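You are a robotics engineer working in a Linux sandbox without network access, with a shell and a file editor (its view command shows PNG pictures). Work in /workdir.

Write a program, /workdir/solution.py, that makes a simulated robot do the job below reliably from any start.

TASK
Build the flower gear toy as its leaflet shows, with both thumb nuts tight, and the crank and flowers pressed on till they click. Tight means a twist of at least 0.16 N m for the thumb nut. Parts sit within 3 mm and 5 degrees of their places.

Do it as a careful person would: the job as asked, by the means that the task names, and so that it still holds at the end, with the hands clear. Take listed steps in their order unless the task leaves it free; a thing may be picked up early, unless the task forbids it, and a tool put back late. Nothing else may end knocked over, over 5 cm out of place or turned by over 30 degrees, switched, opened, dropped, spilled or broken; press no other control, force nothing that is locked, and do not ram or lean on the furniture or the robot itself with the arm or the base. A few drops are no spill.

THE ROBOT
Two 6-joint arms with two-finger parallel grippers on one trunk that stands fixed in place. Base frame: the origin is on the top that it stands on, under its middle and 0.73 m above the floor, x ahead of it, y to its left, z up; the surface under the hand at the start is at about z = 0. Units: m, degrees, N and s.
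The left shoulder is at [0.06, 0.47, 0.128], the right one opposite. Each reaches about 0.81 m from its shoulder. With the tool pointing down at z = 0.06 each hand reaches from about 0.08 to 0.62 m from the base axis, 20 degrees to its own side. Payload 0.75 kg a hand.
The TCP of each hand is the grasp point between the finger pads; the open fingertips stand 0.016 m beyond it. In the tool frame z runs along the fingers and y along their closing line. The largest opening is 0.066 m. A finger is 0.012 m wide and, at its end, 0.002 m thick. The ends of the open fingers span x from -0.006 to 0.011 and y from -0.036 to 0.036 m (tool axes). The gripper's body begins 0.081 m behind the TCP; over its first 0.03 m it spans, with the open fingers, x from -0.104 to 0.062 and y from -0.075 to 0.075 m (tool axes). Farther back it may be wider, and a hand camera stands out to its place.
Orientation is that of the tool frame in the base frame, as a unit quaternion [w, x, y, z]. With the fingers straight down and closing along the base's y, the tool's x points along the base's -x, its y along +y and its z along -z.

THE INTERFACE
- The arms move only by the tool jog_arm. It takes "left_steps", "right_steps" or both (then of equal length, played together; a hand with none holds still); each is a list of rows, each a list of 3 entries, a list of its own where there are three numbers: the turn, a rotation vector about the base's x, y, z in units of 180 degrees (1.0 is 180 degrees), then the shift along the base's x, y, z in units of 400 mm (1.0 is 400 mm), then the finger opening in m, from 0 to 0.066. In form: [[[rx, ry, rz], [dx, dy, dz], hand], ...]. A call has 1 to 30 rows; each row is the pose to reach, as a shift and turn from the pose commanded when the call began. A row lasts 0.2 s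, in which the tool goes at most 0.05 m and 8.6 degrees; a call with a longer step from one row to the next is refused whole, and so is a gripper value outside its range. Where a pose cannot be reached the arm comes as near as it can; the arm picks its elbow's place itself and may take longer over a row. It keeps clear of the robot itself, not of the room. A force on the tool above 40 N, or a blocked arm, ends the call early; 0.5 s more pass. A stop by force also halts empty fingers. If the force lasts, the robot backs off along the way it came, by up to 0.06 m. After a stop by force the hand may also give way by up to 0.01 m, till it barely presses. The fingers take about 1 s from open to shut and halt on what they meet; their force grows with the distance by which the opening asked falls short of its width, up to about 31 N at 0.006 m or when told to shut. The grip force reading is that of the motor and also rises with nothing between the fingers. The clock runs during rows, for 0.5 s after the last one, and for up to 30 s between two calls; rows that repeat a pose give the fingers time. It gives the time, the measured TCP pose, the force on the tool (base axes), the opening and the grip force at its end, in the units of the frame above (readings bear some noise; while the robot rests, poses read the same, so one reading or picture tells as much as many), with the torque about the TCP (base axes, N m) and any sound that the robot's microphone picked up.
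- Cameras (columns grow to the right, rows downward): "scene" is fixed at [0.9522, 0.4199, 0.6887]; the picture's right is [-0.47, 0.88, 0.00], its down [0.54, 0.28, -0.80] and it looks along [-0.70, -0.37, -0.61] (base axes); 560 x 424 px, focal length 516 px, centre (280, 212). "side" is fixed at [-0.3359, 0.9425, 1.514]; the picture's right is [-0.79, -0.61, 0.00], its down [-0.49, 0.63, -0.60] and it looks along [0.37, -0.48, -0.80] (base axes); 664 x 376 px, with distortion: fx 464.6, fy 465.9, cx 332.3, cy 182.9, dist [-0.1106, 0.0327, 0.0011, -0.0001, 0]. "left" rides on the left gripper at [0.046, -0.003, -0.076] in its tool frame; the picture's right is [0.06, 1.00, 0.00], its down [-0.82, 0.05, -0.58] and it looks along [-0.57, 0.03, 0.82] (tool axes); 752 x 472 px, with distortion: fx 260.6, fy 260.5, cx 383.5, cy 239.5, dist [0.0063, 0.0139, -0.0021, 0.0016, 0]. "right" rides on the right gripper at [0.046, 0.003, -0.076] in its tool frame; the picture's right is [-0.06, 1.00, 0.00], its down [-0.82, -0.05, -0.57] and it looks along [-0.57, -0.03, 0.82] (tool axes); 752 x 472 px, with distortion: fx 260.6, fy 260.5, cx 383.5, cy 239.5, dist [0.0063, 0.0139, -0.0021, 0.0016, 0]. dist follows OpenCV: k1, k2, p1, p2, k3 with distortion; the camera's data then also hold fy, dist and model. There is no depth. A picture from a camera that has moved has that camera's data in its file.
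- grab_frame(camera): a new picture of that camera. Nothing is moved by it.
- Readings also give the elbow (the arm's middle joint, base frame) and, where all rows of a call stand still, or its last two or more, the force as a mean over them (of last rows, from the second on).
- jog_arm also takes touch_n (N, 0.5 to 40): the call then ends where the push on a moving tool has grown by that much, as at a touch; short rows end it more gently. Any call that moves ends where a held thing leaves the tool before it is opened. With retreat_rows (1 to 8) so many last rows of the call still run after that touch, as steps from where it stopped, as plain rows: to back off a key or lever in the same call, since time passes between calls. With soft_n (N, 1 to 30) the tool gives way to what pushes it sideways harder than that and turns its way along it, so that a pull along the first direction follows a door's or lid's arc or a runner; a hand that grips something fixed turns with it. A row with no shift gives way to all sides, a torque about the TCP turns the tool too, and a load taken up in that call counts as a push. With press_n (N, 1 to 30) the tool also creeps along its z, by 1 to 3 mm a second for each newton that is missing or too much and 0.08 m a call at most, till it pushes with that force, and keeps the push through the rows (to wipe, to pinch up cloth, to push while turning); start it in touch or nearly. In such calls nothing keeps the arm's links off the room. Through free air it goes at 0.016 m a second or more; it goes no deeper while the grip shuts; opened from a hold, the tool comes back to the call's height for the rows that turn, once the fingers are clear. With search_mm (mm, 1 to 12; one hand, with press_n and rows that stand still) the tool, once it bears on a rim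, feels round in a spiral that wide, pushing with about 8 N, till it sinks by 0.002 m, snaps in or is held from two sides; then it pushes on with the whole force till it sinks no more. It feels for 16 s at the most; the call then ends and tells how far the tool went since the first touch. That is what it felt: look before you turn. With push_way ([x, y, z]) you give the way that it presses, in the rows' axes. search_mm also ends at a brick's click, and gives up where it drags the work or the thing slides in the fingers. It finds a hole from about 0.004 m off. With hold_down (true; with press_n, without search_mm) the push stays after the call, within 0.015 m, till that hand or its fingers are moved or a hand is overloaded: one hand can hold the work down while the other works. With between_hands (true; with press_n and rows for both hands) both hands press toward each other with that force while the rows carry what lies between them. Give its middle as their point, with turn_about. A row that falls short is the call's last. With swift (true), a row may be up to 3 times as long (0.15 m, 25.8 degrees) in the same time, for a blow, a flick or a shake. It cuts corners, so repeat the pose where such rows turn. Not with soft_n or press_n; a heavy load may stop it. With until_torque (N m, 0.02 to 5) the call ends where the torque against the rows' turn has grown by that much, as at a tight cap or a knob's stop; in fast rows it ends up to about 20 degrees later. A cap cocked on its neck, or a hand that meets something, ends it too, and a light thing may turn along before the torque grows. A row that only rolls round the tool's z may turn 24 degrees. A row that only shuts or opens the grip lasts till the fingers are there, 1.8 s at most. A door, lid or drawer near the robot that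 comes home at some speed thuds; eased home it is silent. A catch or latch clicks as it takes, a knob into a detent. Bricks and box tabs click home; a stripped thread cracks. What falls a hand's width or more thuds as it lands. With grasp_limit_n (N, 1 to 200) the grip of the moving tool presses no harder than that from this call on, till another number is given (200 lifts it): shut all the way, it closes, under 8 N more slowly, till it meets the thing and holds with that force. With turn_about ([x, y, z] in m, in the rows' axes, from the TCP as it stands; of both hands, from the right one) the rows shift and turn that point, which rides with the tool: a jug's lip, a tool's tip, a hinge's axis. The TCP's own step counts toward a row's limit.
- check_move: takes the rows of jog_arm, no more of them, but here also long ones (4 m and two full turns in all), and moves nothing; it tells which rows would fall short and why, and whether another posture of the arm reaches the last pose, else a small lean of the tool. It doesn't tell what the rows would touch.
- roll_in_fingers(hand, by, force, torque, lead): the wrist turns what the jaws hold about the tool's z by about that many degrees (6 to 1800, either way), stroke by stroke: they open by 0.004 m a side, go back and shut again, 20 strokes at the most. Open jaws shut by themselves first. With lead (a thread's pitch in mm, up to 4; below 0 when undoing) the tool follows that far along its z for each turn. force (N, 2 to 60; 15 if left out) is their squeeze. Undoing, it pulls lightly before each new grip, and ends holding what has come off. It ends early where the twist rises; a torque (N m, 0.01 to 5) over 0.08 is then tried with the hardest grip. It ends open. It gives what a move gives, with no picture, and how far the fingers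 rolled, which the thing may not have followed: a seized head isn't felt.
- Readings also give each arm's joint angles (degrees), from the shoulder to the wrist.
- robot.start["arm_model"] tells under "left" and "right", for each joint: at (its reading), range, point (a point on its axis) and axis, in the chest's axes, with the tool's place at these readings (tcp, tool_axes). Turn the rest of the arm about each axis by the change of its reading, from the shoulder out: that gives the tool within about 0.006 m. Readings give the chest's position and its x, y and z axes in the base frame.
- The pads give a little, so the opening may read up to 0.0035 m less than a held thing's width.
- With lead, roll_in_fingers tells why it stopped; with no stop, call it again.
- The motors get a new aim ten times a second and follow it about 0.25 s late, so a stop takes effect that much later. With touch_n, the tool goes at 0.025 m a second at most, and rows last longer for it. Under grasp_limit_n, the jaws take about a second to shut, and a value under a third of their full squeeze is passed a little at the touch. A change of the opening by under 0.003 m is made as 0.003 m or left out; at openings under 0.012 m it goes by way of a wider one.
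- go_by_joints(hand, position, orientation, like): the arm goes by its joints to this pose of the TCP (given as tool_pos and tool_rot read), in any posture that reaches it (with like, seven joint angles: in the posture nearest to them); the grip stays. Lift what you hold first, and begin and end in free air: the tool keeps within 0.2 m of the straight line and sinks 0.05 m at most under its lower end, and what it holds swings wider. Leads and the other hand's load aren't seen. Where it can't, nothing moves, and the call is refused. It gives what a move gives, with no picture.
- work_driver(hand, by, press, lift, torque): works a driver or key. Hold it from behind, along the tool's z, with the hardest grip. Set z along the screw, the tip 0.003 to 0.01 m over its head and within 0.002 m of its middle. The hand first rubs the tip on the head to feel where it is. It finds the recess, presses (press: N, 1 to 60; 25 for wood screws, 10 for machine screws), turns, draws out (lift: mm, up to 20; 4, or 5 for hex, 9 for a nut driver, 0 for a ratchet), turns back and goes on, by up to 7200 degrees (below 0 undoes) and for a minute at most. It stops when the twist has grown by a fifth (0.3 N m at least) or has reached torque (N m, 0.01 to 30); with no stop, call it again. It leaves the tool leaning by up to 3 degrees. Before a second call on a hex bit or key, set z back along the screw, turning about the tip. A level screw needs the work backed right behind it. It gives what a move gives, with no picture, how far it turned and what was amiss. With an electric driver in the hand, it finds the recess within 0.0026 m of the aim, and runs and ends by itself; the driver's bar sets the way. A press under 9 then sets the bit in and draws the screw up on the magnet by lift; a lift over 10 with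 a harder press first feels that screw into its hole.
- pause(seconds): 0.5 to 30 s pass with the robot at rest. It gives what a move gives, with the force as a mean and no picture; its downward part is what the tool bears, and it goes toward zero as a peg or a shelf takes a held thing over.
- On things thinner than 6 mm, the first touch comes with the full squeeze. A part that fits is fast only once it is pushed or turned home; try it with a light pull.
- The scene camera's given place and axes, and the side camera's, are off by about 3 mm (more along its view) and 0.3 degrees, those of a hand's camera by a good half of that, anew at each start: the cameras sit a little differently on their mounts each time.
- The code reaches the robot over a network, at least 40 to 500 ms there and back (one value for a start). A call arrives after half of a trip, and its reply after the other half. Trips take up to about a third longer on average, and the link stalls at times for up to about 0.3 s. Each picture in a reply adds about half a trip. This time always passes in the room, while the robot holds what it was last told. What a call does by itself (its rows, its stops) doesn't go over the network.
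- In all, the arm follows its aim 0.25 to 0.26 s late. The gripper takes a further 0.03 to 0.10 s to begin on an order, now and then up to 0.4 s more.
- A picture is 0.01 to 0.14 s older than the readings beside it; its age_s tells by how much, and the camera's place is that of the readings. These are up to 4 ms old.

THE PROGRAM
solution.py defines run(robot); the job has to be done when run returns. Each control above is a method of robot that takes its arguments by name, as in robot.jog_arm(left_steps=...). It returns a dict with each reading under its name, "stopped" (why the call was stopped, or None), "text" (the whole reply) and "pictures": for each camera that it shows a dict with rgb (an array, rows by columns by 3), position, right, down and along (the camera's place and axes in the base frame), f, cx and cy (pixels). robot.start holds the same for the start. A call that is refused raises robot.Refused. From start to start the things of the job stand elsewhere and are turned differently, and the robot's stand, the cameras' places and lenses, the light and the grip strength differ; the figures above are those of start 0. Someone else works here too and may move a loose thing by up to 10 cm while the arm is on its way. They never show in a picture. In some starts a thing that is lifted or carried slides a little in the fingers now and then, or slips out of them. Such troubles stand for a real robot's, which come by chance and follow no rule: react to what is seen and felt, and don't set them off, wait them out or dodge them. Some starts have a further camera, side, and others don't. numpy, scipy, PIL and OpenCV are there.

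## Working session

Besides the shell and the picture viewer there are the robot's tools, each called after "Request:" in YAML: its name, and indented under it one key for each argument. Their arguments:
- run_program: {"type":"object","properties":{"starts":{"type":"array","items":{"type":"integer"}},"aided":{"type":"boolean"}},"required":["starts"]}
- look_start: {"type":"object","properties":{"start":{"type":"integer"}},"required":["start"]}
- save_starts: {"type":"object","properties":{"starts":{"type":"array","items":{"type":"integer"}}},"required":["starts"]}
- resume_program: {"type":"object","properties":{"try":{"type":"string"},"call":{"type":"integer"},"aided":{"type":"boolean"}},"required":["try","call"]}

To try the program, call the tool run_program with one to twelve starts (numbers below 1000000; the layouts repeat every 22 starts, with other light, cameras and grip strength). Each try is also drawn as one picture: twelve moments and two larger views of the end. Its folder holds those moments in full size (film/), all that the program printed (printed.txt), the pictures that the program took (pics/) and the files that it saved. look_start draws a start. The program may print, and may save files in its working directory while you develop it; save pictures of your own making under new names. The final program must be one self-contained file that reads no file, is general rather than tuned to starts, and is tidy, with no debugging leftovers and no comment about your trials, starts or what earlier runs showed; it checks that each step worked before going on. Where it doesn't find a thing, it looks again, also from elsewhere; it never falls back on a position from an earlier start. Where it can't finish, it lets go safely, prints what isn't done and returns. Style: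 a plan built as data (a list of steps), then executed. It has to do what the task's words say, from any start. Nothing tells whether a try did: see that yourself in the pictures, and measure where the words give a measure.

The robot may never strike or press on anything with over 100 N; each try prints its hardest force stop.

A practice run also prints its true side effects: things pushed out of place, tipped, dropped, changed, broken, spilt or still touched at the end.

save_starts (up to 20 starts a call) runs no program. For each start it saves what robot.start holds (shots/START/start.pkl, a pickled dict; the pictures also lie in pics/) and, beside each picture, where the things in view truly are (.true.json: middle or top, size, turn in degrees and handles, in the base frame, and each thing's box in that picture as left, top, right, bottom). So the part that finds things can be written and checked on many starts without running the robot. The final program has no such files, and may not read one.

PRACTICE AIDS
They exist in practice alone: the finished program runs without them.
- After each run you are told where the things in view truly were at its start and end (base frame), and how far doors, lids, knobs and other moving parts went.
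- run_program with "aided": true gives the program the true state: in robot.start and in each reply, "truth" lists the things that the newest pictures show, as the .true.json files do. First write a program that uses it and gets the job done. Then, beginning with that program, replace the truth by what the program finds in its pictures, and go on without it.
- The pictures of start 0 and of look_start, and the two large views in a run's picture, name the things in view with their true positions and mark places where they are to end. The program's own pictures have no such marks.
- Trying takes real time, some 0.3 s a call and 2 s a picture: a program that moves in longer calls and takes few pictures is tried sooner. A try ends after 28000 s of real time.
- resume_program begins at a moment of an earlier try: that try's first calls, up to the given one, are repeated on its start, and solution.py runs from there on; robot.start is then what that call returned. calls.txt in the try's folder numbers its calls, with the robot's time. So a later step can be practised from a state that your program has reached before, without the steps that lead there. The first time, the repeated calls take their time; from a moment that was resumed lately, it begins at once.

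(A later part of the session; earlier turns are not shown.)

```bash
cd /workdir; python3 - <<'E'
import json,pickle
for s in range(26):
    d=json.load(open(f'shots/{s}/pics/000_scene.true.json'))
    st=pickle.load(open(f'shots/{s}/start.pkl','rb'))
    print('=== start',s, list(st['pictures']), st['left_tool_pos'], st['right_tool_pos'], st['chest position'], st['chest axes'][0])
    if s<6 or s>21:
      for x in d['things']: print('  ',x['name'],x['centre'],x['size'],x['yaw'],x['tilt'],x['foot_top_z'], {k:v for k,v in x.items() if k not in ('name','centre','size','yaw','tilt','foot_top_z','box')})
E
```

```text
=== start 0 ['scene', 'right', 'left', 'side'] [0.3348, 0.1087, 0.2171] [0.3202, -0.1486, 0.2182] [-0.0002, 0.0, 0.128] [1.0, -0.0004, 0.0]
   gear toy base [0.283, -0.021, 0.027] [0.32, 0.116, 0.054] -92.0 0 [0.0, 0.055] {}
   steel axle [0.225, 0.37, 0.022] [0.006, 0.006, 0.034] -90.0 0 [0.005, 0.039] {}
   green hub gear [0.282, 0.22, 0.034] [0.047, 0.047, 0.034] 115.0 0 [0.017, 0.051] {}
   steel axle [0.225, 0.33, 0.022] [0.006, 0.006, 0.034] -90.0 0 [0.005, 0.039] {}
   red hub gear [0.41, 0.419, 0.031] [0.065, 0.065, 0.034] -84.0 30 [-0.001, 0.064] {}
   steel axle [0.225, 0.29, 0.022] [0.006, 0.006, 0.034] -90.0 0 [0.005, 0.039] {}
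   yellow hub gear [0.32, 0.391, 0.034] [0.041, 0.041, 0.034] -133.0 0 [0.017, 0.051] {}
   steel axle [0.225, 0.25, 0.022] [0.006, 0.006, 0.034] -90.0 0 [0.005, 0.039] {}
   blue hub gear [0.38, 0.215, 0.034] [0.059, 0.059, 0.034] -39.0 0 [0.017, 0.051] {}
   steel axle [0.225, 0.21, 0.022] [0.006, 0.006, 0.034] -90.0 0 [0.005, 0.039] {}
   pink hub gear [0.376, 0.305, 0.034] [0.035, 0.034, 0.034] -134.0 0 [0.017, 0.051] {}
   bridge strip [0.403, -0.043, 0.018] [0.31, 0.03, 0.007] -89.0 0 [0.014, 0.021] {}
   gift sign [0.235, -0.4, 0.026] [0.06, 0.004, 0.042] -90.0 0 [0.005, 0.047] {}
   green crank [0.282, -0.345, 0.025] [0.032, 0.019, 0.036] -24.0 90 [0.013, 0.037] {}
   red flower [0.328, -0.25, 0.028] [0.033, 0.033, 0.022] -172.0 0 [0.017, 0.039] {}
   yellow flower [0.412, -0.294, 0.028] [0.033, 0.033, 0.022] -161.0 0 [0.017, 0.039] {}
=== start 1 ['scene', 'right', 'left', 'side'] [0.3414, 0.0868, 0.2173] [0.3057, -0.1767, 0.2411] [-0.0, 0.0, 0.1282] [1.0, -0.0004, 0.0]
   gear toy base [0.284, -0.035, 0.027] [0.32, 0.116, 0.054] -93.0 0 [0.0, 0.055] {}
   green hub gear [0.289, 0.174, 0.034] [0.047, 0.047, 0.034] 175.0 0 [0.017, 0.051] {}
   red hub gear [0.409, 0.373, 0.034] [0.065, 0.065, 0.034] 107.0 0 [0.017, 0.051] {}
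   yellow hub gear [0.279, 0.329, 0.034] [0.041, 0.041, 0.034] 117.0 0 [0.017, 0.051] {}
   blue hub gear [0.388, 0.266, 0.034] [0.059, 0.059, 0.034] 168.0 0 [0.017, 0.051] {}
   pink hub gear [0.309, 0.46, 0.011] [0.035, 0.034, 0.034] 160.0 121 [-0.019, 0.04] {}
   bridge strip [0.394, -0.011, 0.018] [0.31, 0.03, 0.007] -91.0 0 [0.014, 0.021] {}
   gift sign [0.242, -0.427, 0.026] [0.06, 0.004, 0.042] -89.0 0 [0.005, 0.047] {}
   green crank [0.375, -0.47, 0.025] [0.032, 0.019, 0.036] -70.0 90 [0.013, 0.037] {}
   red flower [0.284, -0.436, 0.028] [0.033, 0.033, 0.022] -64.0 0 [0.017, 0.039] {}
   yellow flower [0.418, -0.366, 0.028] [0.033, 0.033, 0.022] 12.0 0 [0.017, 0.039] {}
   blue flower [0.349, -0.408, 0.028] [0.033, 0.033, 0.022] -1.0 0 [0.017, 0.039] {}
   pink flower [0.342, -0.315, 0.028] [0.033, 0.033, 0.022] 170.0 0 [0.017, 0.039] {}
   thumb nut [0.179, -0.023, 0.007] [0.028, 0.028, 0.013] -97.0 0 [0.0, 0.013] {}
   thumb nut [0.288, -0.266, 0.024] [0.028, 0.028, 0.013] -12.0 0 [0.017, 0.03] {}
   bridge rest [0.394, -0.011, 0.007] [0.248, 0.05, 0.014] -91.0 0 [0.0, 0.014] {}
=== start 2 ['scene', 'right', 'left', 'side'] [0.3412, 0.0874, 0.2168] [0.3128, -0.1633, 0.2183] [0.0001, -0.0002, 0.128] [1.0, -0.0004, 0.0]
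   gear toy base [0.28, -0.025, 0.027] [0.32, 0.116, 0.054] -90.0 0 [0.0, 0.055] {}
   green hub gear [0.287, 0.243, 0.034] [0.047, 0.047, 0.034] -85.0 0 [0.017, 0.051] {}
   red hub gear [0.39, 0.393, 0.034] [0.065, 0.065, 0.034] 67.0 0 [0.017, 0.051] {}
   yellow hub gear [0.28, 0.356, 0.034] [0.041, 0.041, 0.034] -51.0 0 [0.017, 0.051] {}
   blue hub gear [0.371, 0.193, 0.034] [0.059, 0.059, 0.034] 33.0 0 [0.017, 0.051] {}
   pink hub gear [0.373, 0.295, 0.034] [0.035, 0.034, 0.034] -17.0 0 [0.017, 0.051] {}
   bridge strip [0.4, -0.025, 0.018] [0.31, 0.03, 0.007] -90.0 0 [0.014, 0.021] {}
   gift sign [0.235, -0.4, 0.026] [0.06, 0.004, 0.042] -90.0 0 [0.005, 0.047] {}
   green crank [0.38, -0.179, 0.008] [0.032, 0.019, 0.036] -98.0 90 [-0.004, 0.02] {}
   red flower [0.391, -0.356, 0.028] [0.033, 0.033, 0.022] -135.0 0 [0.017, 0.039] {}
   yellow flower [0.303, -0.438, 0.028] [0.033, 0.033, 0.022] -135.0 0 [0.017, 0.039] {}
   blue flower [0.33, -0.375, 0.028] [0.033, 0.033, 0.022] 41.0 0 [0.017, 0.039] {}
   pink flower [0.276, -0.298, 0.028] [0.033, 0.033, 0.022] -90.0 0 [0.017, 0.039] {}
   thumb nut [0.185, -0.221, 0.007] [0.028, 0.028, 0.013] -46.0 0 [0.0, 0.013] {}
   thumb nut [0.204, -0.329, 0.024] [0.028, 0.028, 0.013] -15.0 0 [0.017, 0.03] {}
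   bridge rest [0.4, -0.025, 0.007] [0.248, 0.05, 0.014] -90.0 0 [0.0, 0.014] {}
=== start 3 ['scene', 'right', 'left', 'side'] [0.3291, 0.1262, 0.2178] [0.311, -0.1663, 0.245] [-0.0, -0.0001, 0.1281] [1.0, -0.0004, 0.0]
   gear toy base [0.293, 0.041, 0.027] [0.32, 0.116, 0.054] -89.0 0 [0.0, 0.055] {}
   green hub gear [0.295, 0.295, 0.034] [0.047, 0.047, 0.034] -90.0 0 [0.017, 0.051] {}
   red hub gear [0.43, 0.411, 0.031] [0.065, 0.065, 0.034] 95.0 29 [-0.002, 0.063] {}
   yellow hub gear [0.295, 0.385, 0.034] [0.041, 0.041, 0.034] -56.0 0 [0.017, 0.051] {}
   blue hub gear [0.38, 0.265, 0.034] [0.059, 0.059, 0.034] -39.0 0 [0.017, 0.051] {}
   pink hub gear [0.272, 0.456, 0.034] [0.035, 0.034, 0.034] 37.0 0 [0.017, 0.051] {}
   bridge strip [0.399, 0.029, 0.018] [0.31, 0.03, 0.007] -90.0 0 [0.014, 0.021] {}
   gift sign [0.235, -0.35, 0.026] [0.06, 0.004, 0.042] -90.0 0 [0.005, 0.047] {}
   green crank [0.315, -0.197, 0.025] [0.032, 0.019, 0.036] -4.0 90 [0.013, 0.037] {}
   red flower [0.486, -0.421, 0.011] [0.033, 0.033, 0.022] -74.0 180 [0.0, 0.022] {}
   yellow flower [0.309, -0.355, 0.028] [0.033, 0.033, 0.022] 102.0 0 [0.017, 0.039] {}
   blue flower [0.218, -0.427, 0.011] [0.033, 0.033, 0.022] 73.0 0 [0.0, 0.022] {}
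   pink flower [0.434, -0.145, 0.017] [0.033, 0.033, 0.022] 172.0 90 [-0.001, 0.034] {}
   thumb nut [0.176, -0.147, 0.007] [0.028, 0.028, 0.013] 13.0 0 [0.0, 0.013] {}
   thumb nut [0.319, -0.246, 0.024] [0.028, 0.028, 0.013] 166.0 0 [0.017, 0.03] {}
   bridge rest [0.399, 0.029, 0.007] [0.248, 0.05, 0.014] -90.0 0 [0.0, 0.014] {}
=== start 4 ['scene', 'right', 'left', 'side'] [0.3485, 0.0489, 0.2167] [0.3581, -0.2136, 0.2185] [0.0, -0.0, 0.1281] [1.0, -0.0004, 0.0]
   gear toy base [0.28, -0.025, 0.027] [0.32, 0.116, 0.054] -90.0 0 [0.0, 0.055] {}
   green hub gear [0.284, 0.193, 0.034] [0.047, 0.047, 0.034] -45.0 0 [0.017, 0.051] {}
   red hub gear [0.379, 0.354, 0.034] [0.065, 0.065, 0.034] -70.0 0 [0.017, 0.051] {}
   yellow hub gear [0.277, 0.353, 0.034] [0.041, 0.041, 0.034] -143.0 0 [0.017, 0.051] {}
   blue hub gear [0.403, 0.179, 0.034] [0.059, 0.059, 0.034] 98.0 0 [0.017, 0.051] {}
   pink hub gear [0.387, 0.279, 0.034] [0.035, 0.034, 0.034] -19.0 0 [0.017, 0.051] {}
   bridge strip [0.403, -0.043, 0.018] [0.31, 0.03, 0.007] -90.0 0 [0.014, 0.021] {}
   gift sign [0.235, -0.4, 0.026] [0.06, 0.004, 0.042] -90.0 0 [0.005, 0.047] {}
   green crank [0.289, -0.449, 0.025] [0.032, 0.019, 0.036] -10.0 90 [0.013, 0.037] {}
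   red flower [0.368, -0.238, 0.028] [0.033, 0.033, 0.022] 2.0 0 [0.017, 0.039] {}
   yellow flower [0.373, -0.515, 0.011] [0.033, 0.033, 0.022] -119.0 180 [0.0, 0.022] {}
   blue flower [0.187, -0.42, 0.015] [0.033, 0.033, 0.022] -67.0 66 [-0.01, 0.041] {}
   pink flower [0.433, -0.292, 0.015] [0.033, 0.033, 0.022] 21.0 67 [-0.007, 0.038] {}
   thumb nut [0.247, -0.199, 0.014] [0.028, 0.028, 0.013] -163.0 138 [-0.004, 0.031] {}
   thumb nut [0.274, -0.326, 0.024] [0.028, 0.028, 0.013] -65.0 0 [0.017, 0.03] {}
   bridge rest [0.403, -0.043, 0.007] [0.248, 0.05, 0.014] -90.0 0 [0.0, 0.014] {}
=== start 5 ['scene', 'right', 'left', 'side'] [0.3334, 0.1142, 0.2486] [0.3051, -0.177, 0.2652] [-0.0001, 0.0001, 0.1281] [1.0, -0.0004, 0.0]
   gear toy base [0.286, -0.02, 0.027] [0.32, 0.116, 0.054] -94.0 0 [0.0, 0.055] {}
   green hub gear [0.282, 0.238, 0.034] [0.047, 0.047, 0.034] -88.0 0 [0.017, 0.051] {}
   red hub gear [0.37, 0.415, 0.032] [0.065, 0.065, 0.034] 84.0 32 [-0.002, 0.065] {}
   yellow hub gear [0.281, 0.397, 0.034] [0.041, 0.041, 0.034] 110.0 0 [0.017, 0.051] {}
   blue hub gear [0.368, 0.211, 0.034] [0.059, 0.059, 0.034] -37.0 0 [0.017, 0.051] {}
   pink hub gear [0.37, 0.286, 0.034] [0.035, 0.034, 0.034] -20.0 0 [0.017, 0.051] {}
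   bridge strip [0.4, -0.025, 0.018] [0.31, 0.03, 0.007] -90.0 0 [0.014, 0.021] {}
   gift sign [0.235, -0.4, 0.026] [0.06, 0.004, 0.042] -90.0 0 [0.005, 0.047] {}
   green crank [0.429, -0.212, 0.008] [0.032, 0.019, 0.036] -77.0 90 [-0.004, 0.02] {}
   red flower [0.392, -0.296, 0.028] [0.033, 0.033, 0.022] -66.0 0 [0.017, 0.039] {}
   yellow flower [0.337, -0.391, 0.028] [0.033, 0.033, 0.022] 115.0 0 [0.017, 0.039] {}
   blue flower [0.413, -0.428, 0.028] [0.033, 0.033, 0.022] 27.0 0 [0.017, 0.039] {}
   pink flower [0.311, -0.222, 0.028] [0.033, 0.033, 0.022] -126.0 0 [0.017, 0.039] {}
   thumb nut [0.18, -0.248, 0.007] [0.028, 0.028, 0.013] 56.0 0 [0.0, 0.013] {}
   thumb nut [0.221, -0.337, 0.024] [0.028, 0.028, 0.013] 12.0 0 [0.017, 0.03] {}
   gear toy leaflet [0.542, 0.057, 0.133] [0.42, 0.193, 0.265] -91.0 0 [0.0, 0.265] {}
=== start 6 ['scene', 'right', 'left', 'side'] [0.2714, 0.0964, 0.2773] [0.2955, -0.1928, 0.2565] [0.0, -0.0001, 0.128] [1.0, -0.0004, 0.0]
=== start 7 ['scene', 'right', 'left', 'side'] [0.3468, 0.0615, 0.2173] [0.3622, -0.2051, 0.2185] [0.0001, 0.0, 0.1282] [1.0, -0.0004, 0.0]
=== start 8 ['scene', 'right', 'left', 'side'] [0.3354, 0.1071, 0.2171] [0.3338, -0.2509, 0.2426] [-0.0, 0.0001, 0.128] [1.0, -0.0004, 0.0]
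=== start 9 ['scene', 'right', 'left', 'side'] [0.34, 0.0913, 0.2493] [0.3122, -0.1653, 0.2844] [0.0001, -0.0, 0.1281] [1.0, -0.0004, 0.0]
=== start 10 ['scene', 'right', 'left', 'side'] [0.3475, 0.0587, 0.2165] [0.3355, -0.2491, 0.2727] [0.0001, 0.0, 0.128] [1.0, -0.0004, 0.0]
=== start 11 ['scene', 'right', 'left', 'side'] [0.337, 0.1024, 0.2178] [0.3489, -0.2786, 0.2446] [-0.0001, 0.0, 0.1278] [1.0, -0.0004, 0.0]
=== start 12 ['scene', 'right', 'left', 'side'] [0.3374, 0.1031, 0.2169] [0.3011, -0.1858, 0.2973] [0.0001, 0.0, 0.1279] [1.0, -0.0004, 0.0]
=== start 13 ['scene', 'right', 'left', 'side'] [0.3434, 0.0796, 0.2171] [0.3598, -0.2778, 0.2191] [-0.0001, -0.0001, 0.1281] [1.0, -0.0004, 0.0]
=== start 14 ['scene', 'right', 'left', 'side'] [0.2741, 0.0908, 0.2788] [0.3721, -0.1879, 0.2181] [0.0001, -0.0001, 0.1282] [1.0, -0.0004, 0.0]
=== start 15 ['scene', 'right', 'left', 'side'] [0.3239, 0.1397, 0.2386] [0.2701, -0.1009, 0.2727] [0.0, 0.0, 0.1281] [1.0, 0.0, 0.0]
=== start 16 ['scene', 'right', 'left', 'side'] [0.3479, 0.055, 0.217] [0.3148, -0.1598, 0.2185] [0.0001, -0.0001, 0.128] [1.0, -0.0004, 0.0]
=== start 17 ['scene', 'right', 'left', 'side'] [0.3296, 0.1251, 0.2177] [0.3178, -0.1511, 0.2183] [0.0001, 0.0, 0.1279] [1.0, -0.0004, 0.0]
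=== start 18 ['scene', 'right', 'left', 'side'] [0.33, 0.1237, 0.2173] [0.3567, -0.2168, 0.2189] [-0.0001, -0.0001, 0.1279] [1.0, -0.0004, 0.0]
=== start 19 ['scene', 'right', 'left', 'side'] [0.328, 0.1286, 0.2175] [0.3071, -0.1747, 0.2917] [0.0, 0.0, 0.1283] [1.0, -0.0004, 0.0]
=== start 20 ['scene', 'right', 'left', 'side'] [0.3362, 0.1047, 0.2173] [0.3005, -0.1853, 0.2481] [-0.0, -0.0001, 0.128] [1.0, -0.0004, 0.0]
=== start 21 ['scene', 'right', 'left', 'side'] [0.3395, 0.0933, 0.2172] [0.3865, -0.2573, 0.2185] [-0.0002, -0.0001, 0.1279] [1.0, -0.0004, 0.0]
=== start 22 ['scene', 'right', 'left', 'side'] [0.3294, 0.1258, 0.2408] [0.3756, -0.182, 0.2181] [-0.0, 0.0, 0.128] [1.0, -0.0004, 0.0]
   gear toy base [0.283, -0.021, 0.027] [0.32, 0.116, 0.054] -92.0 0 [0.0, 0.055] {}
   green hub gear [0.282, 0.22, 0.034] [0.047, 0.047, 0.034] 115.0 0 [0.017, 0.051] {}
   red hub gear [0.41, 0.419, 0.031] [0.065, 0.065, 0.034] -84.0 30 [-0.001, 0.064] {}
   yellow hub gear [0.32, 0.391, 0.034] [0.041, 0.041, 0.034] -133.0 0 [0.017, 0.051] {}
   blue hub gear [0.38, 0.215, 0.034] [0.059, 0.059, 0.034] -39.0 0 [0.017, 0.051] {}
   pink hub gear [0.376, 0.305, 0.034] [0.035, 0.034, 0.034] -134.0 0 [0.017, 0.051] {}
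   bridge strip [0.403, -0.043, 0.018] [0.31, 0.03, 0.007] -89.0 0 [0.014, 0.021] {}
   gift sign [0.235, -0.4, 0.026] [0.06, 0.004, 0.042] -90.0 0 [0.005, 0.047] {}
   green crank [0.282, -0.345, 0.025] [0.032, 0.019, 0.036] -24.0 90 [0.013, 0.037] {}
   red flower [0.328, -0.25, 0.028] [0.033, 0.033, 0.022] -172.0 0 [0.017, 0.039] {}
   yellow flower [0.412, -0.294, 0.028] [0.033, 0.033, 0.022] -161.0 0 [0.017, 0.039] {}
   blue flower [0.391, -0.36, 0.028] [0.033, 0.033, 0.022] 25.0 0 [0.017, 0.039] {}
   pink flower [0.335, -0.459, 0.028] [0.033, 0.033, 0.022] -97.0 0 [0.017, 0.039] {}
   thumb nut [0.177, -0.017, 0.007] [0.028, 0.028, 0.013] 170.0 0 [0.0, 0.013] {}
   thumb nut [0.183, -0.328, 0.013] [0.028, 0.028, 0.013] -82.0 90 [-0.005, 0.031] {}
   bridge rest [0.403, -0.043, 0.007] [0.248, 0.05, 0.014] -89.0 0 [0.0, 0.014] {}
=== start 23 ['scene', 'right', 'left', 'side'] [0.3466, 0.0618, 0.2169] [0.347, -0.232, 0.239] [0.0001, -0.0001, 0.1279] [1.0, 0.0, 0.0]
   gear toy base [0.284, -0.034, 0.027] [0.32, 0.116, 0.054] -93.0 0 [0.0, 0.055] {}
   steel axle [0.225, 0.37, 0.022] [0.006, 0.006, 0.034] -90.0 0 [0.005, 0.039] {}
   green hub gear [0.289, 0.174, 0.034] [0.047, 0.047, 0.034] 175.0 0 [0.017, 0.051] {}
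   steel axle [0.225, 0.33, 0.022] [0.006, 0.006, 0.034] -90.0 0 [0.005, 0.039] {}
   red hub gear [0.409, 0.373, 0.034] [0.065, 0.065, 0.034] 107.0 0 [0.017, 0.051] {}
   yellow hub gear [0.279, 0.329, 0.034] [0.041, 0.041, 0.034] 117.0 0 [0.017, 0.051] {}
   blue hub gear [0.388, 0.266, 0.034] [0.059, 0.059, 0.034] 168.0 0 [0.017, 0.051] {}
   pink hub gear [0.309, 0.46, 0.011] [0.035, 0.034, 0.034] 160.0 121 [-0.019, 0.04] {}
   bridge strip [0.395, -0.011, 0.018] [0.31, 0.03, 0.007] -91.0 0 [0.014, 0.021] {}
   gift sign [0.242, -0.426, 0.026] [0.06, 0.004, 0.042] -89.0 0 [0.005, 0.047] {}
   green crank [0.376, -0.47, 0.025] [0.032, 0.019, 0.036] -70.0 90 [0.013, 0.037] {}
   red flower [0.285, -0.436, 0.028] [0.033, 0.033, 0.022] -64.0 0 [0.017, 0.039] {}
   yellow flower [0.418, -0.366, 0.028] [0.033, 0.033, 0.022] 12.0 0 [0.017, 0.039] {}
   blue flower [0.349, -0.407, 0.028] [0.033, 0.033, 0.022] -1.0 0 [0.017, 0.039] {}
   pink flower [0.342, -0.315, 0.028] [0.033, 0.033, 0.022] 170.0 0 [0.017, 0.039] {}
   thumb nut [0.179, -0.023, 0.007] [0.028, 0.028, 0.013] -97.0 0 [0.0, 0.013] {}
=== start 24 ['scene', 'right', 'left', 'side'] [0.3364, 0.1054, 0.2394] [0.3491, -0.2287, 0.2407] [-0.0001, 0.0, 0.1281] [1.0, 0.0, 0.0]
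   gear toy base [0.28, -0.025, 0.027] [0.32, 0.116, 0.054] -90.0 0 [0.0, 0.055] {}
   green hub gear [0.287, 0.243, 0.034] [0.047, 0.047, 0.034] -85.0 0 [0.017, 0.051] {}
   red hub gear [0.39, 0.393, 0.034] [0.065, 0.065, 0.034] 67.0 0 [0.017, 0.051] {}
   yellow hub gear [0.28, 0.357, 0.034] [0.041, 0.041, 0.034] -51.0 0 [0.017, 0.051] {}
   blue hub gear [0.37, 0.193, 0.034] [0.059, 0.059, 0.034] 33.0 0 [0.017, 0.051] {}
   pink hub gear [0.373, 0.295, 0.034] [0.035, 0.034, 0.034] -17.0 0 [0.017, 0.051] {}
   bridge strip [0.4, -0.025, 0.018] [0.31, 0.03, 0.007] -90.0 0 [0.014, 0.021] {}
   gift sign [0.235, -0.4, 0.026] [0.06, 0.004, 0.042] -90.0 0 [0.005, 0.047] {}
   green crank [0.38, -0.179, 0.008] [0.032, 0.019, 0.036] -98.0 90 [-0.004, 0.02] {}
   red flower [0.391, -0.356, 0.028] [0.033, 0.033, 0.022] -135.0 0 [0.017, 0.039] {}
   yellow flower [0.303, -0.438, 0.028] [0.033, 0.033, 0.022] -135.0 0 [0.017, 0.039] {}
   blue flower [0.33, -0.375, 0.028] [0.033, 0.033, 0.022] 41.0 0 [0.017, 0.039] {}
   pink flower [0.276, -0.298, 0.028] [0.033, 0.033, 0.022] -90.0 0 [0.017, 0.039] {}
   thumb nut [0.185, -0.221, 0.007] [0.028, 0.028, 0.013] -46.0 0 [0.0, 0.013] {}
   thumb nut [0.204, -0.329, 0.024] [0.028, 0.028, 0.013] -15.0 0 [0.017, 0.03] {}
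   flower board [0.31, -0.34, 0.012] [0.24, 0.22, 0.024] -90.0 0 [0.0, 0.024] {}
=== start 25 ['scene', 'right', 'left', 'side'] [0.3161, 0.1572, 0.2394] [0.3192, -0.1502, 0.27] [-0.0001, 0.0001, 0.1277] [1.0, -0.0004, 0.0]
   gear toy base [0.293, 0.041, 0.027] [0.32, 0.116, 0.054] -89.0 0 [0.0, 0.055] {}
   steel axle [0.225, 0.42, 0.022] [0.006, 0.006, 0.034] -90.0 0 [0.005, 0.039] {}
   green hub gear [0.295, 0.295, 0.034] [0.047, 0.047, 0.034] -90.0 0 [0.017, 0.051] {}
   steel axle [0.225, 0.38, 0.022] [0.006, 0.006, 0.034] -90.0 0 [0.005, 0.039] {}
   red hub gear [0.43, 0.411, 0.031] [0.065, 0.065, 0.034] 95.0 29 [-0.002, 0.063] {}
   steel axle [0.225, 0.34, 0.022] [0.006, 0.006, 0.034] -90.0 0 [0.005, 0.039] {}
   yellow hub gear [0.295, 0.385, 0.034] [0.041, 0.041, 0.034] -56.0 0 [0.017, 0.051] {}
   steel axle [0.225, 0.3, 0.022] [0.006, 0.006, 0.034] -90.0 0 [0.005, 0.039] {}
   blue hub gear [0.38, 0.265, 0.034] [0.059, 0.059, 0.034] -39.0 0 [0.017, 0.051] {}
   steel axle [0.225, 0.26, 0.022] [0.006, 0.006, 0.034] -90.0 0 [0.005, 0.039] {}
   pink hub gear [0.272, 0.456, 0.034] [0.035, 0.034, 0.034] 37.0 0 [0.017, 0.051] {}
   bridge strip [0.399, 0.029, 0.018] [0.31, 0.03, 0.007] -90.0 0 [0.014, 0.021] {}
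   gift sign [0.235, -0.35, 0.026] [0.06, 0.004, 0.042] -90.0 0 [0.005, 0.047] {}
   green crank [0.315, -0.197, 0.025] [0.032, 0.019, 0.036] -4.0 90 [0.013, 0.037] {}
   red flower [0.486, -0.421, 0.011] [0.033, 0.033, 0.022] -74.0 180 [0.0, 0.022] {}
   yellow flower [0.309, -0.355, 0.028] [0.033, 0.033, 0.022] 102.0 0 [0.017, 0.039] {}
```

```bash
cd /workdir; mkdir -p tmp; python3 - <<'E'
import cv2, numpy as np
for cam in ['scene']:
    for k in range(0,24,12):
        ims=[cv2.resize(cv2.imread(f'shots/{s}/pics/000_{cam}.png'),(560,424)) for s in range(k,k+12)]
        for i,im in enumerate(ims): cv2.putText(im,str(k+i),(5,25),0,1,(0,0,255),2)
        cv2.imwrite(f'tmp/m_{cam}_{k}.png',np.vstack([np.hstack(ims[i:i+3]) for i in range(0,12,3)]))
E
```

```text
(no output)
```

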